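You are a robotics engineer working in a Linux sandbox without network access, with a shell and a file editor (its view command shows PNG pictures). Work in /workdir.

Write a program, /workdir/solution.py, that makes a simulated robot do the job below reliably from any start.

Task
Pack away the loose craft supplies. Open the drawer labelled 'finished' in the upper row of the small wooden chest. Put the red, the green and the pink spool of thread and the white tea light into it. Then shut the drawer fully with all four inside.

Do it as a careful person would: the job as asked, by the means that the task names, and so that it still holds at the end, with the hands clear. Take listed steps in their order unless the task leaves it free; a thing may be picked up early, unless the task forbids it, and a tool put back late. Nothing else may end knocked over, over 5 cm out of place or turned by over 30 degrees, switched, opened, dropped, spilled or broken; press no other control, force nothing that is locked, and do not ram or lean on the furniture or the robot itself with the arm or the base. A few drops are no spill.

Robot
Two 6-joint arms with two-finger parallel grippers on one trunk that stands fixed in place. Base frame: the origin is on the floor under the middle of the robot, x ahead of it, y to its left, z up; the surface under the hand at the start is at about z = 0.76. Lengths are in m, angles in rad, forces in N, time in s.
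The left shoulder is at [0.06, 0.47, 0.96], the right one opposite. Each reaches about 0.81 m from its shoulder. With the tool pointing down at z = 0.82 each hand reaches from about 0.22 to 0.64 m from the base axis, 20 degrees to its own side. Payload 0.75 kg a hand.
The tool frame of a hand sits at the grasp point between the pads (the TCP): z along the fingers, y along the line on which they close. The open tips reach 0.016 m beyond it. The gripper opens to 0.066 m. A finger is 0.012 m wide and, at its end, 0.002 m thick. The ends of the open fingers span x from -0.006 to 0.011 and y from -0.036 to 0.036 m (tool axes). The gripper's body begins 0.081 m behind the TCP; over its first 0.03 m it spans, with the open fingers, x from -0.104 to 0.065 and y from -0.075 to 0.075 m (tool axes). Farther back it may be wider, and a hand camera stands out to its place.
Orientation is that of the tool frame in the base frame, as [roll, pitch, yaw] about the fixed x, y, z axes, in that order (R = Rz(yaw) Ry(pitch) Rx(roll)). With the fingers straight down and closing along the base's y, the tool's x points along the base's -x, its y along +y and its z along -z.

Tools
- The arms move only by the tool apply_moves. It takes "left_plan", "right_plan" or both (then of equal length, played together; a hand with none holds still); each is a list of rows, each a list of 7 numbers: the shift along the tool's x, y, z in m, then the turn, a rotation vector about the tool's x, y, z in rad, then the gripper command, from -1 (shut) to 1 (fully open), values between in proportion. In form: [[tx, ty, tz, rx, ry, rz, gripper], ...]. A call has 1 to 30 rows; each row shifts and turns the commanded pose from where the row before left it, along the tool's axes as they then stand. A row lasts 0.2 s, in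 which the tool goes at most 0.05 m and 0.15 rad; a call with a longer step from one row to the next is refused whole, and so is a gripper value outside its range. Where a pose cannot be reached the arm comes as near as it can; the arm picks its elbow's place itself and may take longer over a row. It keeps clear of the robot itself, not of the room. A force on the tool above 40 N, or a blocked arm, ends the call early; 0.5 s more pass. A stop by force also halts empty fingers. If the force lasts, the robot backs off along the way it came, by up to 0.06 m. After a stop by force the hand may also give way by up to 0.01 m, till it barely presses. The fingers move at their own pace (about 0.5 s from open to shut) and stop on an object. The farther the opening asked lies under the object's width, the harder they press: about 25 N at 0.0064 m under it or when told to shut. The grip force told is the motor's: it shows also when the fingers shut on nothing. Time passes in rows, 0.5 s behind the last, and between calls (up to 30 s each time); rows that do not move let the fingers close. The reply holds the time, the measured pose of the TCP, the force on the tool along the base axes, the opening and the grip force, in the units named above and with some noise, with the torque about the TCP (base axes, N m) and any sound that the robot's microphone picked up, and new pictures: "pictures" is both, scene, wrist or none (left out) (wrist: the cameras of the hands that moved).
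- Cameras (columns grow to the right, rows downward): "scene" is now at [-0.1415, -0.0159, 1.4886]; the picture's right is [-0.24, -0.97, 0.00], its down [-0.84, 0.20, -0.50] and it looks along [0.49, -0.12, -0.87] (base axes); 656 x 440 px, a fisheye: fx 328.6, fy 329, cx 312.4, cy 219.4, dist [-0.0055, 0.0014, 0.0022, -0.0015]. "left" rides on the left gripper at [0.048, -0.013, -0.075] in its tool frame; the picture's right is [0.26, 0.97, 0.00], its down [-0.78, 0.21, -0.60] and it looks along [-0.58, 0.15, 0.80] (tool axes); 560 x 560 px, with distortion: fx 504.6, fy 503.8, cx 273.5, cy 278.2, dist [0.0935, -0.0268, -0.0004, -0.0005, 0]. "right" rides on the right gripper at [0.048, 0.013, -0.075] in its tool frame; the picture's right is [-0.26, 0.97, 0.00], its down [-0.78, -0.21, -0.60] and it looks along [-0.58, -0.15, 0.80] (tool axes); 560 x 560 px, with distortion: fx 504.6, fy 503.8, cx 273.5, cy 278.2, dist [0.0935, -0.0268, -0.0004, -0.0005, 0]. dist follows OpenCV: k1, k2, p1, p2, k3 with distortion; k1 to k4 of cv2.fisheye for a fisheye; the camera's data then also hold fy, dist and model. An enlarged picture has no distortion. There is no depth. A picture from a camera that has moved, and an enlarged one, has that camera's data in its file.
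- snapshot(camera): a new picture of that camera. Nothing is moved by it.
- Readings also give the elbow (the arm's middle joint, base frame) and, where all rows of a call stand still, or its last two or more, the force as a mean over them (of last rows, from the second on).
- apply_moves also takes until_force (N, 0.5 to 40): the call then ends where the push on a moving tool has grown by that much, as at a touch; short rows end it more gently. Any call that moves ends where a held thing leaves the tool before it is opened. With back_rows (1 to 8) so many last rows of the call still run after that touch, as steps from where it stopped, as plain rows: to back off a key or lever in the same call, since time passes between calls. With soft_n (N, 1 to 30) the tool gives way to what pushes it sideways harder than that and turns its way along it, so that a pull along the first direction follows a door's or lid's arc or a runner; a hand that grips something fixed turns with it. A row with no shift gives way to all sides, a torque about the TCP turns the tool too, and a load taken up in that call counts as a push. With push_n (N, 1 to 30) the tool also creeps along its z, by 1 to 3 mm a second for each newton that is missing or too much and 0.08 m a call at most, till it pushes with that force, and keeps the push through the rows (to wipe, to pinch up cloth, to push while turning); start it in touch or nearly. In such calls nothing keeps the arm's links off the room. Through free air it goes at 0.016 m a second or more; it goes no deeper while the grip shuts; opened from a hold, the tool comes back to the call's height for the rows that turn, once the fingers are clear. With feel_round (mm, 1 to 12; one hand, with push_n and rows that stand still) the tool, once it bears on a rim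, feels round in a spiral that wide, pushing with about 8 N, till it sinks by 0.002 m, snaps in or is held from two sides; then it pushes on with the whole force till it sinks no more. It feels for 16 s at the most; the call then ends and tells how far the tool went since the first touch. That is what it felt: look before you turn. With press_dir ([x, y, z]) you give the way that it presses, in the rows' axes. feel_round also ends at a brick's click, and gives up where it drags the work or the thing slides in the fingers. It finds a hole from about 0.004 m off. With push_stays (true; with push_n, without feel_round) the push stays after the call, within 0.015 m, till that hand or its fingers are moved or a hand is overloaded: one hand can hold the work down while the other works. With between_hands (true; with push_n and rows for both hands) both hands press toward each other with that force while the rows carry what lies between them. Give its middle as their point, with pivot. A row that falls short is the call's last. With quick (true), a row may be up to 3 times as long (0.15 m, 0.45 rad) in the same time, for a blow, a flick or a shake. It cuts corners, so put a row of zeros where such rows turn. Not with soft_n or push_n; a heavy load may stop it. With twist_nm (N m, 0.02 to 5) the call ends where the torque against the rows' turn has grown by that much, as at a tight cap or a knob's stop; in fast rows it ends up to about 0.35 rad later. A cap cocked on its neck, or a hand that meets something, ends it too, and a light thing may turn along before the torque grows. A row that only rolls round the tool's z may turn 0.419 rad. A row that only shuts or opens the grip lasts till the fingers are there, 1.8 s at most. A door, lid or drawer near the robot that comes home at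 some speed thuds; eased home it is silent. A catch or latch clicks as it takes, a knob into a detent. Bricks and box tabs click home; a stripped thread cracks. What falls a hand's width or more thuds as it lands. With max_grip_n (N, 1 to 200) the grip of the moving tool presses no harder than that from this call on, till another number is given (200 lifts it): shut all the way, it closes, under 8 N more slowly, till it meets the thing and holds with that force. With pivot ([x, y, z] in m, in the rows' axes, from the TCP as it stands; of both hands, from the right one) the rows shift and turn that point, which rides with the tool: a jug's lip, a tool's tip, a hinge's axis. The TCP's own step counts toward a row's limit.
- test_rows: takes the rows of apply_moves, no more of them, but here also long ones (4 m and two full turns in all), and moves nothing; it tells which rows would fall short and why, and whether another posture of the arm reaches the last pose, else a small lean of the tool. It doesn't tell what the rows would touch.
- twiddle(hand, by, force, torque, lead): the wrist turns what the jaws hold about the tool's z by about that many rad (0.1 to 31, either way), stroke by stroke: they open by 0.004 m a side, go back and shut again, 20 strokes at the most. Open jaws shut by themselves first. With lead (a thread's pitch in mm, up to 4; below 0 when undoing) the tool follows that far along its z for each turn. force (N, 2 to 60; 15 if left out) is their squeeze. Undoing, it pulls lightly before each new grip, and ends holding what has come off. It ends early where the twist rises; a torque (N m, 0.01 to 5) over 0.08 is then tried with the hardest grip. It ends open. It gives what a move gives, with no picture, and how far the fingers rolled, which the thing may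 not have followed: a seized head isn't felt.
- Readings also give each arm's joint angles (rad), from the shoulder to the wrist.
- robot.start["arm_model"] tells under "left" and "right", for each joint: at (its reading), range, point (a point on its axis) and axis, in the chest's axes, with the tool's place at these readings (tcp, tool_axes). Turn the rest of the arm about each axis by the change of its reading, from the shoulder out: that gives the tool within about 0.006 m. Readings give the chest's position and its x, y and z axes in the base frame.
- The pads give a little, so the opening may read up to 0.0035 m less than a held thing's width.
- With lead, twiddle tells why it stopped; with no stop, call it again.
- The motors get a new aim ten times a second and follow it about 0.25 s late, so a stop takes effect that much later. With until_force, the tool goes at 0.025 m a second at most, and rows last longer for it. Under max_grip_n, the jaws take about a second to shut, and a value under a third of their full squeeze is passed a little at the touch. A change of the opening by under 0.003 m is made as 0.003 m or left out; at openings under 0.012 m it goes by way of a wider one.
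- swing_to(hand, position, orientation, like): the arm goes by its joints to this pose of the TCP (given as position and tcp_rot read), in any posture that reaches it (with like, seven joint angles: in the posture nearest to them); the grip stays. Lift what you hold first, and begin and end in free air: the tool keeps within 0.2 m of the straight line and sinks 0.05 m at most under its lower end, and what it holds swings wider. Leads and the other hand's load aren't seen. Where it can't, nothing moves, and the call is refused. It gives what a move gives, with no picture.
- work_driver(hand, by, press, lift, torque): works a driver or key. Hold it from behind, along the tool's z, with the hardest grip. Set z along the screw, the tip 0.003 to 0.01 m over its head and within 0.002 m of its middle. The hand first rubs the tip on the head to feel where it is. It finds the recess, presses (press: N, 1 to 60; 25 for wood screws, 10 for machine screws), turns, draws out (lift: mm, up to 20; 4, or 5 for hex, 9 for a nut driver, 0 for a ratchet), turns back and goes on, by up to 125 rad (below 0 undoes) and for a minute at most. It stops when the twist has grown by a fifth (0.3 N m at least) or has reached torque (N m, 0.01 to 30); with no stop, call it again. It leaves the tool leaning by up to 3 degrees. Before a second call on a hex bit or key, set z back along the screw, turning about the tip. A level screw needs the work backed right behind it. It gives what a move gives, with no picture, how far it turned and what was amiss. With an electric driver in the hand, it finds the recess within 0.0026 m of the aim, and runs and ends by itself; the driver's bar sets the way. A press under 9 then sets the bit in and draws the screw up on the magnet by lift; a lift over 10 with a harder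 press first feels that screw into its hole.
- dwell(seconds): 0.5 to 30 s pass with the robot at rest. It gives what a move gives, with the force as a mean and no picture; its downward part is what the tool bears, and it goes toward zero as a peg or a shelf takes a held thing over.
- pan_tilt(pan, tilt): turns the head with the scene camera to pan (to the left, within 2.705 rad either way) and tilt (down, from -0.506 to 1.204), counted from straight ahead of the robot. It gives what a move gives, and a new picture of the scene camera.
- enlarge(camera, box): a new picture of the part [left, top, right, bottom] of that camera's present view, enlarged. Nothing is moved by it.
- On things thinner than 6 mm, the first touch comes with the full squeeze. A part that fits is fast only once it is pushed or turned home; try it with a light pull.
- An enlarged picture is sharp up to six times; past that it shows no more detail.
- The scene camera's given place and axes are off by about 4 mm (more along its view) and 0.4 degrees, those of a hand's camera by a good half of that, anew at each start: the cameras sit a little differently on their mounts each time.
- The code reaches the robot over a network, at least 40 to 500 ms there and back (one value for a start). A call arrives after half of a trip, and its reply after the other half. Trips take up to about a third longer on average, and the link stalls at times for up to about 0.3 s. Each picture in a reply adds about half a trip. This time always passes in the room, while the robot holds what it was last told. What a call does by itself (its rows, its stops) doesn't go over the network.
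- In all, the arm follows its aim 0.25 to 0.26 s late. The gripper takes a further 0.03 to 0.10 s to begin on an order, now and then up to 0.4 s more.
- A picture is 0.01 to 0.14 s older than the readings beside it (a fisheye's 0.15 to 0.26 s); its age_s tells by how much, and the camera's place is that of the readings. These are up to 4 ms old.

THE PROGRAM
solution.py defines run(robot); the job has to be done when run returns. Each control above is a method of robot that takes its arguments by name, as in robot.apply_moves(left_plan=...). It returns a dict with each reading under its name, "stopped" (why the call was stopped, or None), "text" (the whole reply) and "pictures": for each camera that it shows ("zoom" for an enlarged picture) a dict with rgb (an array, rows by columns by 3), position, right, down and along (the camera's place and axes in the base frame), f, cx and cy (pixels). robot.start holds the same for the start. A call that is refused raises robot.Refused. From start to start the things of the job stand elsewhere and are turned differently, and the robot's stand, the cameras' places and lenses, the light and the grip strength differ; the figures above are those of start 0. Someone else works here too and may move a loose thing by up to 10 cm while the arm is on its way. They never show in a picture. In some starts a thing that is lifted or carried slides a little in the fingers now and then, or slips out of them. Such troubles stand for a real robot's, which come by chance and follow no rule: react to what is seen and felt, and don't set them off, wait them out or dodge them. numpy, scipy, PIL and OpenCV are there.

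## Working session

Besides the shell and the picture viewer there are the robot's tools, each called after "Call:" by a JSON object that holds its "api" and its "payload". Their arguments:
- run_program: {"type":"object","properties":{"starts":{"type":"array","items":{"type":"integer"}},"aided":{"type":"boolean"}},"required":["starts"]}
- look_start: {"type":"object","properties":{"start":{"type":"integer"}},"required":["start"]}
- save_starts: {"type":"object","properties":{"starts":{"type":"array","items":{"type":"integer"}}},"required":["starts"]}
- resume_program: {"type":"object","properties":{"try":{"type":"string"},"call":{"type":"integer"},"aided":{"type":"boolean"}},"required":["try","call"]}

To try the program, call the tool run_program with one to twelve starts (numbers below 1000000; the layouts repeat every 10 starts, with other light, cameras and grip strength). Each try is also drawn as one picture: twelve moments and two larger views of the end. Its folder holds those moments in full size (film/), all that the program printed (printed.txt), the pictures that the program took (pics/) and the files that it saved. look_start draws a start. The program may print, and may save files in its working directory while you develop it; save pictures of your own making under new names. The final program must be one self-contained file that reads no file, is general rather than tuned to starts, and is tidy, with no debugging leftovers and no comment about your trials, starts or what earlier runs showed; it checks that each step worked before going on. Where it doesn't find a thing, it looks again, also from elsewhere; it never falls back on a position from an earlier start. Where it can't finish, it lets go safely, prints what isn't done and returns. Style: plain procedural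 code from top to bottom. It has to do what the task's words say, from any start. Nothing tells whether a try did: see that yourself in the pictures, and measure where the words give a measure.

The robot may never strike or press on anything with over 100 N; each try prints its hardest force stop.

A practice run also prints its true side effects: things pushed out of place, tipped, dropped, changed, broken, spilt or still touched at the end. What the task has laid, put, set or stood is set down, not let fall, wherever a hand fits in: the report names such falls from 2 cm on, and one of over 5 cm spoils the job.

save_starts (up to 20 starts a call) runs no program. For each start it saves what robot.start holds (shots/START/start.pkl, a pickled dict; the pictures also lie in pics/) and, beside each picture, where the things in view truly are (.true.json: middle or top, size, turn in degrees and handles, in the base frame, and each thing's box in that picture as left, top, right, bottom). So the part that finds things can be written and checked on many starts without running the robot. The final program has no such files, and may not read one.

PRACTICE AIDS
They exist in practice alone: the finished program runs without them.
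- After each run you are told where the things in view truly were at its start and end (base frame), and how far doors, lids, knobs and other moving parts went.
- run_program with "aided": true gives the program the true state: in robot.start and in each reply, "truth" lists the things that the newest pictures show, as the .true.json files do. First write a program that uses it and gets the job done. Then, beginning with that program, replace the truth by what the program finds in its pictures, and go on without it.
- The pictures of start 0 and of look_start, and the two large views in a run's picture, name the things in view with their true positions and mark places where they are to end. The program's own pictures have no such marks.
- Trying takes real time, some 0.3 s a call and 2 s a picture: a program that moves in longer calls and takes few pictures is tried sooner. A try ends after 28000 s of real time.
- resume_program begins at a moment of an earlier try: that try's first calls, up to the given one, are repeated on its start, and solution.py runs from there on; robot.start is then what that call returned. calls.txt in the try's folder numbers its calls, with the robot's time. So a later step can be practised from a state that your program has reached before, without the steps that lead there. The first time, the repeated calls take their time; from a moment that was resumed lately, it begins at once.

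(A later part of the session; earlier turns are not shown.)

```bash
cd /workdir; cat src/2_vision.py
```

```text
# Pictures

def make_view(picture):
    """A picture's camera, and its colours measured from those of the wood."""
    rgb = cv2.GaussianBlur(picture['rgb'].astype(np.float32), (0, 0), 1.0) + 4
    red, green, blue = np.moveaxis(np.log(rgb), 2, 0)
    warm, cool = red - green, blue - green
    wood = (cool < -0.2) & (cool > -0.7) & (warm > -0.05) & (warm < 0.5) & (rgb[..., 1] > 70) & (rgb[..., 0] < 250)
    if wood.sum() < 2000:
        wood = rgb[..., 1] >= np.median(rgb[..., 1])
    warm, cool = warm - np.median(warm[wood]), cool - np.median(cool[wood])
    return {'eye': np.array(picture['position']), 'axes': np.column_stack([picture[k] for k in ('right', 'down', 'along')]),
            'focus': np.array([picture['f'], picture.get('fy', picture['f'])]), 'centre': np.array([picture['cx'], picture['cy']]),
            'lens': picture.get('dist', [0.0] * 4), 'fisheye': picture.get('model') == 'fisheye', 'hand': None,
            'rgb': picture['rgb'],  #dev
            'paleness': cool, 'redness': warm + 0.45 * cool, 'blue': blue.copy(), 'light': green - np.median(green[wood]),
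            'hidden': np.zeros(green.shape, np.float32)}


def project(view, points):
    local = (points - view['eye']) @ view['axes']
    flat = local[..., :2] / np.maximum(local[..., 2:], 0.01)
    square, lens = np.sum(flat * flat, -1, keepdims=True), view['lens']
    if view['fisheye']:
        radius = np.sqrt(square) + 1e-12
        angle = np.arctan(radius)
        scale = angle / radius * (1 + sum(k * angle ** (2 * i + 2) for i, k in enumerate(lens)))
    else:
        square = np.minimum(square, 1.5)
        scale = 1 + lens[0] * square + lens[1] * square ** 2
    return flat * scale * view['focus'] + view['centre']


def sample(image, pixels, outside=0.0):
    flat = pixels.reshape(-1, pixels.shape[-2], 2).astype(np.float32)
    parts = [cv2.remap(image, flat[i:i + 30000], None, cv2.INTER_LINEAR, borderValue=outside) for i in range(0, len(flat), 30000)]
    return np.concatenate(parts).reshape(pixels.shape[:-1])


def cover(image, pixels):
    cv2.fillConvexPoly(image, cv2.convexHull(np.clip(pixels, -5000, 5000).astype(np.int32)), 1.0)


def corrected(job, view, state=None):
    """The view with its camera where it truly is."""
    state = job['state'] if state is None else state
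    if view['hand'] is None:
        error = state[HEAD_ERROR]
        return dict(view, eye=view['eye'] + view['axes'] @ error[3:], axes=view['axes'] @ turn(error[:3]))
    position, rotation = true_pose(job, view['hand'], view['angles'], state)
    position, rotation = position + state[LOOK_ERROR][3:], turn(state[LOOK_ERROR][:3]) @ rotation
    return dict(view, eye=position + rotation @ view['eye'], axes=rotation @ view['axes'])


def finger_tip(gap, depth):
    """The corners of a finger's outline, from its tip back by depth, in the tool frame."""
    near, far = np.array([0.0089, gap / 2, 0.016]), np.array([-0.0015, gap / 2, 0.016])
    return np.array([near + depth * np.array([0.135, 0.65, -1]), near, far, far + depth * np.array([-0.355, 0.097, -1])])


def hand_view(job, hand):
    """A new picture of the hand's camera, placed in the tool frame, with the fingers masked."""
    arm = job[hand]
    reply = send(job, hand, [[0] * 6 + [arm['grip']]], pictures='wrist')
    view = make_view(reply['pictures'][hand])
    rotation = Rotation.from_euler('xyz', reply[hand + '_tcp_rot']).as_matrix()
    view.update(hand=hand, angles=arm['angles'], axes=rotation.T @ view['axes'],
                eye=rotation.T @ (view['eye'] - reply[hand + '_position']) + arm['mount'])
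    if arm['measured']:
        mask_fingers(view, arm['gap'])
    return view


def mask_fingers(view, gap):
    corners = np.vstack([finger_tip(gap, 0.06), [[0.022, gap / 2 + 0.006, -0.044]]])
    for side in (1, -1):
        cover(view['hidden'], project(view, corners * [1, side, 1]))
    view['hidden'] = cv2.dilate(view['hidden'], np.ones((7, 7)))


def aim_head(job, pan, tilt):
    job['head'] = make_view(job['robot'].pan_tilt(pan=pan, tilt=tilt)['pictures']['scene'])


def head_view(job, point, half):
    """An enlarged picture of the head camera, half pixels to each side of the point."""
    size = np.array(job['head']['light'].shape[::-1])
    middle = np.clip(project(job['head'], np.array(point)), half, size - half)
    box = [int(x) for x in np.r_[middle - half, middle + half]]
    return make_view(job['robot'].enlarge(camera='scene', box=box)['pictures']['zoom'])


# Outlines

def outward(loops):
    along = unit(np.roll(loops, -1, -2) - np.roll(loops, 1, -2))
    normals = np.stack([along[..., 1], -along[..., 0]], -1)
    return normals * np.sign(np.sum(normals * (loops - loops.mean(-2, keepdims=True)), (-2, -1), keepdims=True))


def polygon(corners, counts):
    """Points along a closed polygon, and which of them lie clear of its corners."""
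    sides = [np.linspace(a, b, n, endpoint=False) for a, b, n in zip(corners, np.roll(corners, -1, 0), counts)]
    return np.vstack(sides), np.concatenate([np.arange(n) > 0 for n in counts]).astype(float)


def contrast(view, feature, inner, outer, signs, most):
    """How far the feature falls from the inner to the outer pixels, summed over an outline."""
    free = sample(view['hidden'], inner, 1.0) + sample(view['hidden'], outer, 1.0) < 0.01
    return np.sum(np.clip((sample(feature, inner) - sample(feature, outer)) * signs, -most, most) * free, -1)


def fit_outline(view, feature, outline, signs, mean, covariance, ranges, least, start=None):
    """Fit the values that outline() turns into loops of pixels to the feature's edges.

    signs is 1 where the feature is higher inside, -1 where it is lower and 0 for unused points.
    Gives the values, their covariance, the number of points on an edge and their share of those in view.
    """
    root, signs = np.linalg.cholesky(covariance), signs.ravel()
    x = np.zeros(len(mean)) if start is None else np.linalg.solve(root, start - mean)
    for width in ranges:
        loops = outline(mean + root @ x)
        pixels, normals = loops.reshape(-1, 2), outward(loops).reshape(-1, 2)
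        steps = np.arange(-width - 1.5, width + 1.6, 0.5)
        lines = pixels[:, None] + normals[:, None] * steps[:, None]
        profiles, blocked = sample(feature, lines) * signs[:, None], sample(view['hidden'], lines, 1.0) > 0.01
        falls = (profiles[:, :-6] - profiles[:, 6:]) * ~(blocked[:, :-6] | blocked[:, 6:])
        steps = steps[3:-3]
        best = np.argmax(falls * (1 - 0.4 * (steps / width) ** 2), 1)
        peaks = falls[np.arange(len(pixels)), best]
        weights = np.maximum(falls - 0.6 * peaks[:, None], 0) * (np.abs(steps - steps[best, None]) < 2.6)
        offsets = weights @ steps / np.maximum(weights.sum(1), 1e-9)
        seen = (signs != 0) & ~blocked[:, len(steps) // 2:len(steps) // 2 + 7].any(1)
        found = seen & (peaks > least)
        slopes = np.stack([np.sum((outline(mean + root @ (x + 0.01 * e)).reshape(-1, 2) - pixels) * normals, 1) / 0.01
                           for e in np.eye(len(x))], 1)
        change = np.zeros(len(x))
        for scale in (width, width / 2, width / 4, width / 4):
            weights = found / (1 + ((offsets - slopes @ change) / max(scale, 1.0)) ** 2) ** 2 / 2
            information = slopes.T @ (slopes * weights[:, None]) + np.eye(len(x))
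            change = np.linalg.solve(information, slopes.T @ (weights * offsets) - x)
        x = x + change
    hits = int(np.sum(found & (np.abs(offsets - slopes @ change) < 0.5 * width)))
    note_fit(view, outline(mean + root @ x), pixels + normals * offsets[:, None], found, np.abs(offsets - slopes @ change) < 0.5 * width)  #dev
    return mean + root @ x, root @ np.linalg.inv(information) @ root.T, hits, hits / max(seen.sum(), 1)


def measure_mount(job, view):
    """Find where the hand's camera truly sits, from the outline of the open fingers."""
    arm = job[view['hand']]
    loop, signs = polygon(finger_tip(arm['gap'], 0.02), (10, 8, 10, 4))
    loops, signs = np.array([loop, loop * [1, -1, 1]]), np.tile(-signs * (np.arange(32) < 28), 2)
    shift, _, _, share = fit_outline(view, view['light'], lambda x: project(view, loops - x), signs,
                                     np.zeros(3), np.eye(3) * 0.003 ** 2, (30, 15, 8, 4), 0.15)
    note('mount', np.round(shift * 1000, 1), share)  #dev
    if share > 0.6:
        arm['mount'], arm['measured'], view['eye'] = shift, True, view['eye'] + shift
        mask_fingers(view, arm['gap'])


# The chest

def front_outlines(state, eye):
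    """The outlines of the six labels and the six knobs as seen from the eye, and their signs."""
    origin, axes = chest_frame(state)
    fronts = CELLS - np.outer(state[DRAWN_OUT], [1, 0, 0])
    label, label_signs = polygon(LABEL_HALF * [[0, -1, -1], [0, 1, -1], [0, 1, 1], [0, -1, 1]], (11, 5, 11, 5))
    sight = unit(fronts + KNOB - (eye - origin) @ axes)
    across = unit(np.cross(sight, UP))
    angles = np.linspace(0, 2 * np.pi, 32, endpoint=False)[:, None]
    normals = across[:, None] * np.cos(angles) + np.cross(sight, across)[:, None] * np.sin(angles)
    knobs = KNOB + 0.0045 * normals + 0.0052 * unit(normals * [0, 1, 1]) + 0.0006 * np.tanh(normals * [8, 0, 0])
    loops = np.concatenate([fronts[:, None] + LABEL + label, fronts[:, None] + knobs])
    return origin + loops @ axes.T, np.vstack([np.tile(label_signs, (6, 1)), -1.0 * (normals[..., 0] < 0.25)])


def front_pixels(job, view, state):
    view = corrected(job, view, state)
    return project(view, front_outlines(state, view['eye'])[0])


def front_signs(job, view, state):
    """The signs of the front's outlines, without the points that the open drawer hides."""
    view = corrected(job, view, state)
    points, signs = front_outlines(state, view['eye'])
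    if job['drawer'] is not None and state[DRAWN_OUT][job['drawer']] > 0.01:
        shade = np.zeros_like(view['hidden'])
        corners = itertools.product((0, -0.009 - state[DRAWN_OUT][job['drawer']]), (-0.061, 0.061), (0.007, 0.097))
        cover(shade, project(view, np.array([at_drawer(job, corner) for corner in corners])))
        others = np.arange(12) % 6 != job['drawer']
        signs[others] *= sample(shade, project(view, points))[others] < 0.5
    return signs


def front_contrast(view, loops, signs):
    normals = outward(loops)
    size = np.sum((loops - loops.mean(-2, keepdims=True)) * normals, -1).min(-1)[..., None, None]
    inner, outer = [(loops + share * size * normals)[..., ::2, :] for share in (-0.4, 0.5)]
    return inner.reshape(*loops.shape[:-3], -1, 2), outer.reshape(*loops.shape[:-3], -1, 2), signs[:, ::2].ravel()


def fit_front(job, view, guess, least_hits=60):
    """Measure the chest's front in this view, from a guess of the state, and learn from it."""
    def outline(state):
        return front_pixels(job, view, state)

    known = job['state'], job['covariance']
    state = fit_outline(view, view['paleness'], outline, front_signs(job, view, guess), *known, (16, 10, 6), 0.05, guess)[0]
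    state, covariance, hits, share = fit_outline(view, view['blue'], outline, front_signs(job, view, state), *known, (5, 3, 3), 0.06, state)
    note('front', view['hand'], hits, round(share, 2), 'look', np.round(state[LOOK_ERROR] / LOOK_DOUBT, 1), 'out', np.round(state[DRAWN_OUT] * 1000, 1))  #dev
    if hits < least_hits or share < 0.7:
        return False
    state[LOOK_ERROR], covariance[LOOK_ERROR], covariance[:, LOOK_ERROR] = 0, 0, 0
    covariance[LOOK_ERROR, LOOK_ERROR] = np.diag(np.square(LOOK_DOUBT))
    job['state'], job['covariance'] = state, (covariance + covariance.T) / 2
    return True


def measure_front(job, view):
    """Search a hand camera's view for the chest's front, shifted and rolled, then fit it."""
    hand, state = view['hand'], job['state']
    doubt = np.sqrt(np.diag(job['covariance'])[JOINT_ERRORS[hand]][5])
    grid = np.arange(-20, 21) * (4.0 if doubt > 0.03 else 2.0)
    shifts = np.stack(np.meshgrid(grid, grid), -1).reshape(-1, 1, 2)
    signs, best = front_signs(job, view, state), (-np.inf,)
    for roll in np.arange(-6, 7) * 0.03 if doubt > 0.03 else [0.0]:
        guess = state.copy()
        guess[JOINT_ERRORS[hand]][5] += roll
        loops = front_pixels(job, view, guess)
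        inner, outer, used = front_contrast(view, loops, signs)
        scores = contrast(view, view['paleness'], inner + shifts, outer + shifts, used, 0.2)
        if scores.max() > best[0]:
            best = scores.max(), guess, loops + shifts[np.argmax(scores)]
    _, guess, wanted = best
    visible = (sample(view['hidden'], wanted, 1.0) < 0.01) & (signs != 0)
    if visible.sum() < 40:
        return False
    root, pixels = np.linalg.cholesky(job['covariance']), front_pixels(job, view, guess)[visible]
    slopes = np.stack([(front_pixels(job, view, guess + 0.01 * e)[visible] - pixels).ravel() / 0.01 for e in root.T], 1)
    change = np.linalg.solve(slopes.T @ slopes + 400 * np.eye(len(root)), slopes.T @ (wanted[visible] - pixels).ravel())
    return fit_front(job, view, guess + root @ change)


def find_chest(job):
    """Search the table for the six labels and knobs, looking in several directions if need be."""
    for pan in (0.05, 0.45, -0.35):
        aim_head(job, pan, 0.85)
        middle = job['head']['eye'][:2] + 0.6 * np.array([np.cos(pan), np.sin(pan)])
        view = head_view(job, [*middle, TABLE + 0.05], 170)
        state, best = job['state'].copy(), (-np.inf,)
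        for yaw, x in itertools.product(np.arange(-3, 4) * 0.07, np.arange(0.42, 0.68, 0.006)):
            state[CHEST] = x, middle[1], TABLE, yaw
            points, signs = front_outlines(state, view['eye'])
            slides = np.arange(-0.36, 0.36, 0.006)
            loops = project(view, points[None, :, ::2] + np.outer(slides, [0, 1, 0])[:, None, None])
            scores = contrast(view, view['paleness'], *front_contrast(view, loops, signs[:, ::2]), 0.2)
            if scores.max() > best[0]:
                best = scores.max(), (x, middle[1] + slides[np.argmax(scores)], TABLE, yaw)
        job['state'][CHEST] = best[1]
        note('chest search', best)  #dev
        if fit_front(job, head_view(job, job['state'][CHEST][:3] + 0.09 * UP, 75), job['state'], 160):
            return
    raise RuntimeError('the chest of drawers was not found')


def read_labels(job):
    """Choose the drawer of the upper row whose label reads 'finished'."""
    word = np.array([[letter == '#' for letter in line] for line in WORD], np.float32)
    word = cv2.GaussianBlur(word, (0, 0), 0.8)
    y, z = np.meshgrid(np.arange(0.028, -0.028, -0.0006), np.arange(0.0084, -0.0085, -0.0006))
    origin, axes = chest_frame(job['state'])
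    likeness = []
    for cell in CELLS[:3]:
        view = corrected(job, head_view(job, origin + axes @ (cell + LABEL), 55))
        label = origin + (cell + LABEL + np.stack([0 * y, y, z], -1)) @ axes.T
        ink = -sample(view['light'], project(view, label))
        note_ink(ink)  #dev
        likeness.append(cv2.matchTemplate(ink, word, cv2.TM_CCOEFF_NORMED).max())
    note('labels', np.round(likeness, 2))  #dev
    if max(likeness) < 0.55:
        raise RuntimeError("no drawer of the upper row reads 'finished'")
    job['drawer'] = int(np.argmax(likeness))


# The things

def thing_outline(name, middle, axis, eye):
    """The outline of a tea light's wax or of a spool's visible thread, and its signs."""
    if name == TEA_LIGHT:
        shape, signs = np.c_[np.linspace(0, 2 * np.pi, 44, endpoint=False), np.full(44, 0.0083), np.full(44, 0.0183)], np.ones(44)
    else:
        parts = [((-1.2, -0.0175, 0.0125), (1.2, -0.0175, 0.0125), 12), ((1.47, -0.016, 0.0125), (1.47, 0.005, 0.0125), 10),
                 ((0.95, 0.0175, 0.014), (-0.95, 0.0175, 0.014), 12), ((-1.47, 0.005, 0.0125), (-1.47, -0.016, 0.0125), 10)]
        shape = np.vstack([np.linspace(a, b, n) for a, b, n in parts])
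        signs = np.concatenate([np.r_[0, np.ones(n - 2), 0] for _, _, n in parts])
    sight = eye - middle
    axis = axis * np.where(np.sum(axis * sight, -1, keepdims=True) < 0, -1, 1)
    across = unit(np.cross(axis, sight))[..., None, :]
    axis, (angle, along, radius) = axis[..., None, :], shape.T[..., None]
    return middle[..., None, :] + along * axis + radius * (np.cos(angle) * np.cross(across, axis) + np.sin(angle) * across), signs


def likeness_to(view, name):
    """For each pixel, from 0 to 1, how much its colour is the thing's."""
    def rise(values, low, high):
        return np.clip((values - low) / (high - low), 0, 1)

    redness, paleness = view['redness'], view['paleness']
    pinkish = rise(paleness - 0.2 * redness, -0.02, 0.12) * rise(view['light'], -1.6, -1.2)
    if name == TEA_LIGHT:
        return rise(paleness, 0.04, 0.3) * rise(-np.abs(redness), -0.3, -0.15) * rise(view['light'], -0.5, -0.1)
    if name == 'green spool':
        return rise(-redness, 0.1, 0.6)
    if name == 'pink spool':
        return rise(redness, 0.08, 0.4) * pinkish
    return rise(redness, 0.2, 0.8) * (1 - pinkish)


def fit_thing(view, name, likeness, middle, axis, doubt, width):
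    """Fit a thing's middle and axis; doubt gives their spreads, 3 for each."""
    def outline(x):
        return project(view, thing_outline(name, x[:3], turn(x[3:]) @ axis, view['eye'])[0])

    signs = thing_outline(name, middle, axis, view['eye'])[1]
    ranges = [max(share * width, 3.0) for share in (1, 0.6, 0.35, 0.25)]
    x, _, hits, share = fit_outline(view, likeness, outline, signs, np.r_[middle, 0, 0, 0], np.diag(np.square(doubt)), ranges, 0.12)
    return {'middle': x[:3], 'axis': turn(x[3:]) @ axis, 'hits': hits, 'share': share}


def best_match(view, name, likeness, middles, axes, doubts):
    """Try the thing at all these places, and fit the likeliest few. None if none of them fits well."""
    points, signs = thing_outline(name, middles, axes, view['eye'])
    loops = project(view, points[:, signs > 0][:, ::2])
    centres = loops.mean(1, keepdims=True)
    scores = contrast(view, likeness, centres + 0.75 * (loops - centres), centres + 1.3 * (loops - centres), 1.0, 0.7)
    fits = []
    for _ in range(4):
        i = np.argmax(scores)
        if scores[i] < 3:
            break
        width = 0.005 * view['focus'][0] / np.linalg.norm(middles[i] - view['eye'])
        fits.append(fit_thing(view, name, likeness, middles[i], axes[i], doubts[i], width))
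        scores[(np.linalg.norm(middles - middles[i], axis=1) < 0.015) & (np.abs(axes @ axes[i]) > 0.8)] = 0
    note('match', name, [(np.round(f['middle'], 4).tolist(), round(f['axis'][2], 2), f['hits'], round(f['share'], 2)) for f in fits])  #dev
    fits = [fit for fit in fits if fit['share'] > 0.7 and fit['hits'] >= 16]
    return max(fits, key=lambda fit: fit['hits'] * fit['share']) if fits else None


def find_thing(job, view, name, around, within, floor):
    """Look for a thing that stands or lies on a surface of this height, near a point."""
    view, (radius, height, _) = corrected(job, view), THINGS[name]
    likeness = likeness_to(view, name)
    x, y = [around[i] + np.arange(-within[i], within[i], 0.003) for i in (0, 1)]
    places = np.stack(np.meshgrid(x, y, [floor]), -1).reshape(-1, 3)
    ways = [(UP, height / 2, [0.004, 0.004, 0.002, 0.01, 0.01, 0.01])]
    if name != TEA_LIGHT:
        ways += [(turn([0, 0, yaw])[:, 0], radius, [0.004, 0.004, 0.002, 0.01, 0.01, 0.3]) for yaw in np.arange(8) * np.pi / 8]
    size = int(0.016 * view['focus'][0] / max(np.linalg.norm(around - view['eye']), 0.1))
    likely = cv2.dilate(cv2.blur(likeness, (size // 3 + 1,) * 2), np.ones((size, size)))
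    tries = [(middle, axis, doubt) for axis, lift, doubt in ways
             for middle in (places + lift * UP)[sample(likely, project(view, places + lift * UP)[:, None])[:, 0] > 0.45]]
    return best_match(view, name, likeness, *map(np.array, zip(*tries))) if tries else None
```

```bash
cd /workdir; cat src/3_plan.py; cat src/9_run.py
```

```text
# Room for the hand

def frame_points(first, second):
    """Points along the edges of a block between two sections, each (x from, x to, y from, y to, z)."""
    ends = [np.array([(x0, y0, z), (x1, y0, z), (x1, y1, z), (x0, y1, z)]) for x0, x1, y0, y1, z in (first, second)]
    edges = [*zip(*ends), *zip(ends[0], np.roll(ends[0], 1, 0))]
    return np.vstack([np.linspace(a, b, int(np.linalg.norm(b - a) / 0.008) + 2) for a, b in edges])


def hand_points(hand, gap):
    """Points on the fingers, the rail, the cameras' mounts and the wrist, in the tool frame."""
    def section(depth):
        return -0.002 - 0.37 * depth, 0.009 + 0.27 * depth, gap / 2, gap / 2 + 0.002 + 0.41 * depth, 0.016 - depth

    depths = (0.0, 0.02, 0.035, 0.05, 0.065, 0.07)
    finger = [frame_points(section(a), section(b)) for a, b in zip(depths, depths[1:])]
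    finger.append(frame_points(section(0.07), (-0.02, 0.02, gap / 2, gap / 2 + 0.026, -0.075)))
    blocks = [(-0.022, 0.022, -0.075, 0.075, -0.075, -0.105), (0.038, 0.062, -0.023, -0.003, -0.071, -0.094),
              (-0.115, -0.063, -0.022, 0.022, -0.092, -0.135), (-0.035, 0.035, -0.035, 0.035, -0.13, -0.235)]
    body = [frame_points((*block[:4], block[4]), (*block[:4], block[5])) for block in blocks]
    return np.vstack(finger + [part * [1, -1, 1] for part in finger] + body) * [1, SIDE[hand], 1]


def thing_points(name, middle, axis):
    radius, height, _ = THINGS[name]
    across = unit(np.cross(axis, [0.3, 0.9, 0.1]))
    ring = turn(np.outer(np.arange(12) * np.pi / 6, axis)) @ across * radius
    return np.vstack([middle + ring + share * height * axis for share in (-0.5, 0, 0.5)])


def obstacles(job, without=None, out=None):
    """The table, the chest and the loose things as boxes (from and to in x, y, z) in the chest's frame."""
    origin, axes = chest_frame(job['state'])
    outs = job['state'][DRAWN_OUT].copy()
    outs[job['drawer']] = outs[job['drawer']] if out is None else out
    _, y, z = CELLS[job['drawer']]
    boxes = [(-1, 1, -2, 2, -0.1, -0.006), (0, 0.17, -0.196, y - 0.06, 0, 0.2), (0, 0.17, y + 0.06, 0.196, 0, 0.2),
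             (0, 0.17, -0.196, 0.196, 0.192, 0.2), (0, 0.17, -0.196, 0.196, 0, z + 0.006)]
    front = -outs[job['drawer']]
    boxes += [(front, 0.01, y + 0.052, y + 0.057, z + 0.01, z + 0.067), (front, 0.01, y - 0.057, y - 0.052, z + 0.01, z + 0.067),
              (front, 0.01, y - 0.057, y + 0.057, z + 0.006, z + 0.007)]
    for (_, y, z), front in zip(CELLS, -outs):
        boxes += [(front - 0.008, front, y - 0.058, y + 0.058, z + 0.012, z + 0.094),
                  (front - 0.03, front, y - 0.01, y + 0.01, z + 0.029, z + 0.049)]
    for name, thing in job['things'].items():
        if name != without:
            points = (thing_points(name, thing['middle'], thing['axis']) - origin) @ axes
            boxes.append(np.c_[points.min(0), points.max(0)].ravel())
    return np.array(boxes, np.float32)


def room(job, points, poses, boxes):
    """For each pose, the least distance from these points of the tool frame to the boxes."""
    origin, axes = chest_frame(job['state'])
    placed = np.array([(position - origin + points @ rotation.T) @ axes for position, rotation in poses], np.float32)
    least, low, high = np.full(len(poses), 0.05), placed.min((0, 1)), placed.max((0, 1))
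    for box in boxes:
        if np.all(box[0::2] < high + 0.03) and np.all(box[1::2] > low - 0.03):
            beyond = np.maximum(box[0::2] - placed, placed - box[1::2])
            distance = np.sqrt(np.sum(np.maximum(beyond, 0) ** 2, -1)) + np.minimum(beyond.max(-1), 0)
            least = np.minimum(least, distance.min(1))
    return least


def route(job, hand, goal):
    """Poses that lead to the goal in straight moves with room all round, or None."""
    arm, start, boxes = job[hand], true_pose(job, hand), obstacles(job)
    points = hand_points(hand, arm['gap'])
    if arm['load']:
        points = np.vstack([points, thing_points(arm['load']['name'], arm['load']['middle'], arm['load']['axis'])])
    tight = room(job, points, [start, goal], boxes)

    def clear(first, second):
        poses = blend(first, second, np.linspace(0, 1, int(span(first, second) / 0.012) + 2))
        if not all(comfortable(job, hand, pose) for pose in poses[1:]):
            return False
        wanted = [min(0.02, tight[0] + 0.2 * span(start, pose), tight[1] + 0.2 * span(goal, pose)) - 0.003 for pose in poses]
        return np.all(room(job, points, poses, boxes) > wanted)

    if clear(start, goal):
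        return [goal]
    chance, stops = np.random.default_rng(0), []
    for position, rotation in blend(start, goal, chance.uniform(0, 1, 400)):
        stop = position + chance.normal([-0.03, 0, 0.02], 0.06), turn(chance.normal(0, 0.2, 3)) @ rotation
        if stop[0][0] > 0.24 and in_reach(job, hand, stop):
            stops.append(stop)
    stops.sort(key=lambda stop: span(start, stop) + span(stop, goal))
    firsts, lasts = [], []
    for stop in itertools.compress(stops, room(job, points, stops, boxes) > 0.025 if stops else []):
        from_start, to_goal = clear(start, stop), clear(stop, goal)
        if from_start and to_goal:
            return [stop, goal]
        firsts += [stop] * from_start
        lasts += [stop] * to_goal
        if min(len(firsts), len(lasts)) > 12:
            break
    pairs = sorted(itertools.product(firsts, lasts), key=lambda p: span(start, p[0]) + span(*p) + span(p[1], goal))
    return next(([*pair, goal] for pair in pairs[:150] if clear(*pair)), None)


def backed(pose, way):
    """The pose drawn back by this way in the tool's frame."""
    return pose[0] - pose[1] @ way, pose[1]


def approach(hand, pose):
    """A far and a near pose before a grasp, from which the hand's camera sees the place."""
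    return backed(pose, [-0.022, 0.005 * SIDE[hand], 0.095]), backed(pose, [-0.007, 0.0, 0.04])


def plan_on_table(job, hand, name, point, tilts, offset=PADS, out=None, yaws=None):
    """The pose with most room that has offset (tool frame) at the point. The first tilt is the one wanted."""
    bearing = np.arctan2(*(point - job[hand]['points'][1])[1::-1])
    choices, costs = [], []
    for tilt, yaw in itertools.product(tilts, bearing + np.arange(-6, 7) * 0.2 if yaws is None else yaws):
        rotation = attitude(yaw, tilt)
        pose = point - rotation @ offset, rotation
        if all(in_reach(job, hand, step) for step in (pose, *approach(hand, pose))):
            choices.append(pose)
            costs.append(0.03 * abs(tilt - tilts[0]) + 0.003 * abs(yaw - bearing)
                         + 0.1 * max(np.linalg.norm(wrist_offset(job, hand, pose)) - 0.56, 0))
    if not choices:
        return None
    steps = [step for pose in choices for step in (pose, *approach(hand, pose))]
    rooms = room(job, hand_points(hand, open_gap(name)), steps, obstacles(job, name, out)).reshape(-1, 3).min(1)
    best = np.argmax(np.minimum(rooms, 0.015) - costs - (rooms < 0.006))
    return choices[best] if rooms[best] >= 0.006 else None


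def open_gap(name):
    return 2 * THINGS[name][0] + 0.024


def plan_in_drawer(job, hand, load, point, after=None, upright=0.02, out=None):
    """The pose with most room that has the load's middle at this point of the drawer, and that room."""
    side, middle = SIDE[hand], at_drawer(job, point)
    poses, costs = [], []
    for yaw, tilt, lean in itertools.product((0.1, 0.0, -0.12, -0.25, -0.4), np.arange(0.05, 0.66, 0.04), np.arange(0, 0.42, 0.05)):
        rotation = facing_chest(job, side * yaw, tilt, side * lean)
        pose = middle - rotation @ load['middle'], rotation
        if in_reach(job, hand, pose):
            askew = lean if load['axis'] is None else np.arccos(min(abs(UP @ rotation @ load['axis']), 1.0))
            change = abs(yaw) if after is None else np.linalg.norm(turn_between(after[1], rotation))
            poses.append(pose)
            costs.append(upright * askew + 0.012 * change + 0.05 * max(np.linalg.norm(wrist_offset(job, hand, pose)) - 0.57, 0))
    if not poses:
        raise RuntimeError('the drawer is out of reach')
    rooms = room(job, hand_points(hand, 2 * THINGS[load['name']][0] + 0.005), poses, obstacles(job, out=out))
    best = np.argmax(np.minimum(rooms, 0.012) - costs)
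    return poses[best], rooms[best]


def tilt_of(pose):
    return np.arctan2(-pose[1][2, 0], -pose[1][2, 2])


# The job

def prepare(robot):
    job = {'robot': robot, 'state': np.zeros(len(DOUBT)), 'covariance': np.diag(DOUBT ** 2), 'drawer': None,
           'things': {}, 'stowed': [], 'calibrated': set()}
    job['state'][DRAWN_OUT] = 0.0005
    for hand in SIDE:
        job[hand] = describe_arm(robot.start, hand)
    take_readings(job, robot.start)
    _STATE['job'] = job  #dev
    return job


def run(robot):
    job = prepare(robot)
    try:
        for hand in SIDE:
            park(job, hand)
        find_chest(job)
        read_labels(job)
        hand = 'left' if at_drawer(job, [0, 0, 0])[1] > -0.005 else 'right'
        survey(job)
        calibrate(job, hand)
        clear_the_way(job, hand)
        open_drawer(job, hand)
        for name in THINGS:
            stow(job, hand, name)
        shut_drawer(job, hand)
        park(job, hand)
        print('All four things are in the drawer, and it is shut.')
    except RuntimeError as trouble:
        print('Not done:', trouble)
```

```bash
cd /workdir; cat src/4_steps.py
```

```text
# Getting about

def holding(job, hand):
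    """Whether the fingers still stand on the load; a lost load is forgotten."""
    arm = job[hand]
    if arm['load'] and arm['gap'] < 0.012:
        print('The', arm['load']['name'], 'slipped out of the fingers.')
        arm['load'] = None
    return arm['load'] is not None


def travel(job, hand, goal):
    """Go to the pose by a clear way. Ends early if a load is lost."""
    loaded = holding(job, hand)
    for _ in range(4):
        way = route(job, hand, goal)
        if way is None:
            note('no route', true_pose(job, hand)[0], goal[0])  #dev
            break
        arrived = all(move(job, hand, pose) for pose in way) and miss(job, hand, goal) < 0.02
        if arrived or loaded and not holding(job, hand):
            return
    raise RuntimeError(f'the {hand} hand found no clear way')


def park(job, hand):
    pose = np.array([0.30, 0.45 * SIDE[hand], 1.12]), attitude(0.0, 0.1)
    if miss(job, hand, pose) < 0.06:
        return
    if job['drawer'] is None:
        move(job, hand, pose)
    else:
        travel(job, hand, pose)


def look_at_front(job, hand):
    view = hand_view(job, hand)
    if not job[hand]['measured']:
        measure_mount(job, view)
    return job[hand]['measured'] and measure_front(job, view)


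def calibrate(job, hand):
    """Measure the arm's errors by looking at the chest's front from several poses."""
    side, done = SIDE[hand], 0
    target = at_drawer(job, [0, -0.45 * CELLS[job['drawer']][1], 0])
    set_gap(job, hand, FULL_GAP)
    for x, y, z, tilt in ((-0.22, 0.13, 0.11, 0.3), (-0.17, 0.2, 0.03, 0.55), (-0.21, 0.0, 0.04, 0.5),
                          (-0.11, 0.03, 0.07, 0.3), (-0.2, 0.07, 0.13, 0.15), (-0.23, 0.16, 0.03, 0.6)):
        position = at_drawer(job, [x, side * y, z])
        pose = position, attitude(np.arctan2(target[1] - position[1], target[0] - position[0] + 0.06) - 0.19 * side, tilt)
        if done < 4 and in_reach(job, hand, pose) and room(job, hand_points(hand, FULL_GAP), [pose], obstacles(job))[0] > 0.025:
            travel(job, hand, pose)
            done += look_at_front(job, hand)
    note('calibrated', hand, done, np.round(np.degrees(job['state'][JOINT_ERRORS[hand]]), 1), np.round(job['state'][ARM_SHIFT[hand]] * 1000, 1))  #dev
    if done < 2:
        raise RuntimeError(f'the {hand} hand could not make out the chest')
    job['calibrated'].add(hand)


def survey(job):
    """Note where the head camera sees the loose things now. Gives the names of those that it saw."""
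    around = at_drawer(job, [-0.13, 0, 0]) * [1, 1, 0] + table_height(job) * UP
    job['survey'], seen = head_view(job, around, 170), set()
    for name in THINGS:
        if name not in job['stowed']:
            thing = find_thing(job, job['survey'], name, around, (0.21, 0.46), table_height(job))
            if thing:
                job['things'][name] = thing
                seen.add(name)
    return seen


def locate(job, name):
    """Find the thing on the table, with the arms out of the way if need be."""
    if name in survey(job):
        return
    for hand in SIDE:
        park(job, hand)
    if name not in survey(job):
        raise RuntimeError(f'the {name} was not found')


# The drawer

def knob_pose(job, hand):
    rotation = facing_chest(job, 0.0, 0.9)
    return at_drawer(job, KNOB - [drawn_out(job), 0, 0]) - rotation @ [0.002, 0, 0.005], rotation


def along_runners(job, pose, way):
    return pose[0] - way * chest_frame(job['state'])[1][:, 0], pose[1]


def go_to_knob(job, hand, gap):
    """Bring the open fingers to either side of the knob, by sight."""
    set_gap(job, hand, FULL_GAP)
    travel(job, hand, along_runners(job, knob_pose(job, hand), 0.06))
    look_at_front(job, hand)
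    set_gap(job, hand, gap)
    settle(job, hand, along_runners(job, knob_pose(job, hand), 0.022))
    look_at_front(job, hand)
    settle(job, hand, knob_pose(job, hand), step=0.006)


def leave_knob(job, hand, expected):
    """Draw the hand back and measure how far the drawer stands out now."""
    move(job, hand, along_runners(job, true_pose(job, hand), 0.06), 0.012)
    set_gap(job, hand, FULL_GAP)
    doubt = np.zeros(len(DOUBT))
    doubt[CHEST], doubt[DRAWN_OUT.start + job['drawer']] = (0.002, 0.002, 0, 0.008), 0.01
    job['covariance'] += np.diag(doubt ** 2)
    job['state'][DRAWN_OUT][job['drawer']] = expected
    if not look_at_front(job, hand):
        raise RuntimeError('the drawer could not be made out after it was moved')


def open_drawer(job, hand):
    for _ in range(4):
        if drawn_out(job) > DRAWER_TRAVEL - 0.004:
            return
        go_to_knob(job, hand, 0.04)
        start, out = true_pose(job, hand), drawn_out(job)
        if 0.011 < squeeze(job, hand, 20) < 0.024:
            for goal, step in ((DRAWER_TRAVEL - 0.01, 0.007), (DRAWER_TRAVEL, 0.003), (DRAWER_TRAVEL, 0.003)):
                if goal - out > (start[0] - true_pose(job, hand)[0])[0] + 0.001:
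                    move(job, hand, along_runners(job, start, goal - out), step)
            out += (start[0] - true_pose(job, hand)[0])[0]
        set_gap(job, hand, 0.04)
        leave_knob(job, hand, min(out, DRAWER_TRAVEL))
    if drawn_out(job) < DRAWER_TRAVEL - 0.006:
        raise RuntimeError('the drawer did not open fully')


def shut_drawer(job, hand):
    """Ease the drawer home with a fingertip on each side of its knob."""
    for beyond in (0.002, 0.004, 0.006):
        go_to_knob(job, hand, 0.034)
        home = along_runners(job, knob_pose(job, hand), -drawn_out(job) - 0.005)
        if drawn_out(job) > 0.012:
            move(job, hand, along_runners(job, home, 0.012), 0.006)
        move(job, hand, along_runners(job, home, -beyond), 0.002)
        leave_knob(job, hand, max((home[0] - true_pose(job, hand)[0])[0], 0.0))
        if drawn_out(job) < 0.0015:
            return
    raise RuntimeError('the drawer did not shut fully')


# Taking and setting down

def grip_point(name, thing):
    return thing['middle'] + UP * THINGS[name][2] * abs(thing['axis'][2])


def plan_grasp(job, hand, name, tilts, out=None):
    return plan_on_table(job, hand, name, grip_point(name, job['things'][name]), tilts, out=out)


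def sight(job, hand, name, within):
    """Look at the thing with the hand's camera. Gives how far it is from where it was thought, or None."""
    before = job['things'][name]['middle']
    thing = find_thing(job, hand_view(job, hand), name, before, (within, within), table_height(job))
    if thing is None:
        return None
    job['things'][name] = thing
    return np.linalg.norm(thing['middle'] - before)


def watch_load(job, hand):
    """Measure how the load sits in the fingers now. Tells whether it is still there."""
    view = hand_view(job, hand)
    if not holding(job, hand):
        return False
    load, grid = job[hand]['load'], np.arange(-0.018, 0.019, 0.003)
    tries = [(load['middle'] + [x, 0, z], turn([0, swing, 0]) @ load['axis'], [0.004, 0.001, 0.004, 0.04, 0.15, 0.04])
             for x, z, swing in itertools.product(grid, grid, np.arange(-3, 4) * 0.25)]
    fit = best_match(view, load['name'], likeness_to(view, load['name']), *map(np.array, zip(*tries)))
    if fit:
        load.update(middle=fit['middle'], axis=fit['axis'])
    note('load', fit is not None, np.round(load['middle'] * 1000, 1), np.round(load['axis'], 2), job[hand]['gap'])  #dev
    return True


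def pick_up(job, hand, name, tilts):
    """Take the thing, looking at it all the way, and lift it a little. Tells whether it is in the hand."""
    if hand not in job['calibrated']:
        calibrate(job, hand)
    grasp = plan_grasp(job, hand, name, tilts)
    if grasp is None:
        return False
    set_gap(job, hand, open_gap(name))
    far = approach(hand, grasp)[0]
    travel(job, hand, far)
    for stage, (within, allowed) in enumerate(((0.12, 0.015), (0.04, 0.008), (0.02, 0.006))):
        moved = sight(job, hand, name, within)
        if moved is None and stage < 2 or moved is not None and moved > allowed:
            note('not where expected', name, stage, moved)  #dev
            if stage:
                move(job, hand, far, 0.012)
            return False
        grasp = grip_point(name, job['things'][name]) - grasp[1] @ PADS, grasp[1]
        goal = grasp if stage else approach(hand, grasp)[1]
        if miss(job, hand, goal) > 0.002:
            settle(job, hand, goal, 0.002)
    width, thing = 2 * THINGS[name][0], job['things'][name]
    if not width - 0.007 < squeeze(job, hand, 12) < width + 0.003:
        note('bad grip', job[hand]['gap'])  #dev
        set_gap(job, hand, open_gap(name))
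        move(job, hand, far, 0.012)
        return False
    position, rotation = true_pose(job, hand)
    job[hand]['load'] = {'name': name, 'middle': rotation.T @ (thing['middle'] - position) * [1, 0, 1], 'axis': rotation.T @ thing['axis']}
    del job['things'][name]
    move(job, hand, (position + 0.015 * UP - 0.015 * rotation[:, 2], rotation), 0.01)
    return watch_load(job, hand)


def load_depth(load, rotation):
    """How far the load reaches below its middle."""
    radius, height, _ = THINGS[load['name']]
    upright = min(abs(UP @ rotation @ load['axis']), 1.0)
    return height / 2 * upright + radius * np.sqrt(1 - upright ** 2)


def touch_down(job, hand, place, rotation):
    """Lower the load till it bears on the place, and loosen the fingers."""
    load = job[hand]['load']
    position = place + load_depth(load, rotation) * UP - rotation @ load['middle']
    settle(job, hand, (position + 0.003 * UP, rotation), 0.002, 0.005)
    move(job, hand, (position - 0.001 * UP, rotation), 0.002)
    if true_pose(job, hand)[0][2] > position[2] + 0.0015:
        move(job, hand, (position - 0.001 * UP, rotation), 0.002)
    note('touch', np.round((true_pose(job, hand)[0] - position) * 1000, 1))  #dev
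    set_gap(job, hand, 2 * THINGS[load['name']][0] + 0.005)
    job[hand]['load'] = None


def bare(job, point):
    """Whether the last survey shows nothing but wood round this point of the table."""
    view, grid = corrected(job, job['survey']), np.arange(-0.045, 0.046, 0.003)
    pixels = project(view, point + np.stack([*np.meshgrid(grid, grid), np.zeros((len(grid),) * 2)], -1))
    odd = (np.abs(sample(view['redness'], pixels, 1.0)) > 0.15) | (sample(view['paleness'], pixels) > 0.2) | (sample(view['light'], pixels) < -0.7)
    return odd.mean() < 0.005


def free_place(job, carrier, placer, name, tilt, wanted):
    """A bare place on the table that the carrier reaches, and where the placer can take the thing as wanted."""
    here = job['things'][name]['middle']
    places = [at_drawer(job, [x, SIDE[placer] * y, 0]) * [1, 1, 0] + table_height(job) * UP
              for x, y in itertools.product(np.arange(-0.26, -0.14, 0.025), np.arange(-0.12, 0.3, 0.03))]
    for place in sorted(places, key=lambda place: np.linalg.norm(place - here)):
        apart = all(np.linalg.norm(place - thing['middle']) > 0.085 for other, thing in job['things'].items() if other != name)
        if apart and bare(job, place):
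            point = place + (THINGS[name][1] / 2 + THINGS[name][2]) * UP
            taking = plan_on_table(job, placer, name, point, wanted[:1], out=DRAWER_TRAVEL)
            setting = taking and plan_on_table(job, carrier, name, point, [tilt])
            if setting and np.linalg.norm(wrist_offset(job, placer, taking)) < 0.56:
                return place, setting[1]
    return None


def bring_nearer(job, placer, name, wanted):
    """Move the thing to a place where the placer can take it as wanted. False if no hand can get at it."""
    options = []
    for hand in SIDE:
        grasp = plan_grasp(job, hand, name, [0.45, 0.3, 0.15, 0.6, 0.75])
        if grasp:
            options.append((np.linalg.norm(wrist_offset(job, hand, grasp)) + 0.2 * abs(tilt_of(grasp) - 0.45), hand, tilt_of(grasp)))
    for _, hand, tilt in sorted(options):
        found = free_place(job, hand, placer, name, tilt, wanted)
        if found:
            break
    else:
        return False
    place, rotation = found
    note('bring', name, hand, np.round(place, 3), round(tilt, 2))  #dev
    park(job, 'right' if hand == 'left' else 'left')
    if pick_up(job, hand, name, [tilt]):
        middle = place + THINGS[name][1] / 2 * UP
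        setting = middle - rotation @ job[hand]['load']['middle'], rotation
        travel(job, hand, (setting[0] + 0.025 * UP, rotation))
        if watch_load(job, hand):
            touch_down(job, hand, place, rotation)
            job['things'][name] = {'middle': middle, 'axis': UP}
            set_gap(job, hand, open_gap(name))
            move(job, hand, approach(hand, true_pose(job, hand))[0], 0.012)
    if hand != placer:
        park(job, hand)
    return True


def berth(job, name):
    """Where the thing goes down into the drawer (x), and where it is left (x, y), from the cell's front."""
    if name == TEA_LIGHT:
        return -0.063, -0.063, 0.0
    return ((-0.045, -0.017, 0.004), (-0.051, -0.017, -0.003), (-0.051, -0.022, 0.004))[len(job['stowed']) % 3]


def wanted_tilts(job, hand, name):
    """The tilts at which to take the thing so that it stands upright where it is left."""
    _, x, y = berth(job, name)
    point = [x, y, DRAWER_FLOOR + THINGS[name][1] / 2 + THINGS[name][2]]
    pose, _ = plan_in_drawer(job, hand, {'name': name, 'middle': PADS, 'axis': None}, point, out=DRAWER_TRAVEL)
    return tilt_of(pose) + np.array([-0.02, -0.1, 0.08])


def way_in(job, hand):
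    """The poses that take the load over the drawer's side, down, and back to its berth."""
    load = job[hand]['load']
    entry, x, y = berth(job, load['name'])
    low = DRAWER_FLOOR + THINGS[load['name']][1] / 2
    high = low + 0.064
    points = [[x, y, low], [(x + entry) / 2, y, low + 0.004], [entry, y, low + 0.004], [entry, y, (low + high) / 2],
              [entry, y, high], [entry - 0.02, 0.11 * SIDE[hand], high + 0.004]]
    poses = []
    for point, upright in zip(points, (0.02, 0.01, 0.01, 0.003, 0.003, 0.003)):
        pose, space = plan_in_drawer(job, hand, load, point, poses[-1] if poses else None, upright)
        poses.append(pose)
        note('  way', np.round(pose[0], 3), round(tilt_of(pose), 2), round(pose[1][2, 1], 2), round(space * 1000, 1))  #dev
    return poses[::-1]


def put_in(job, hand):
    """Stand the load in the drawer and draw the hand out again."""
    name = job[hand]['load']['name']
    travel(job, hand, way_in(job, hand)[0])
    if not watch_load(job, hand):
        return
    gate, over, half, down, between, last = way_in(job, hand)
    settle(job, hand, over, 0.003, 0.016)
    settle(job, hand, half, 0.002)
    settle(job, hand, down, 0.002, 0.006)
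    if watch_load(job, hand):
        move(job, hand, between, 0.003)
        _, x, y = berth(job, name)
        touch_down(job, hand, at_drawer(job, [x, y, DRAWER_FLOOR]), last[1])
    job['stowed'].append(name)
    move(job, hand, half, 0.006)
    hand_view(job, hand)  #dev
    move(job, hand, over, 0.012)
    move(job, hand, gate)


def stow(job, hand, name):
    for _ in range(10):
        locate(job, name)
        tilts = wanted_tilts(job, hand, name)
        if plan_grasp(job, hand, name, tilts):
            if pick_up(job, hand, name, tilts):
                put_in(job, hand)
        elif not bring_nearer(job, hand, name, tilts):
            shut_drawer(job, hand)
            clear_the_way(job, hand)
            open_drawer(job, hand)
        if name in job['stowed']:
            return
    raise RuntimeError(f'the {name} could not be put into the drawer')


def clear_the_way(job, hand):
    """Move those things aside that no hand could get at with the drawer open."""
    for name in THINGS:
        for _ in range(5):
            if name in job['stowed']:
                break
            locate(job, name)
            if any(plan_grasp(job, either, name, [0.45, 0.3, 0.15, 0.6, 0.75], DRAWER_TRAVEL) for either in SIDE):
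                break
            if not bring_nearer(job, hand, name, wanted_tilts(job, hand, name)):
                raise RuntimeError(f'no hand can get at the {name}')
```

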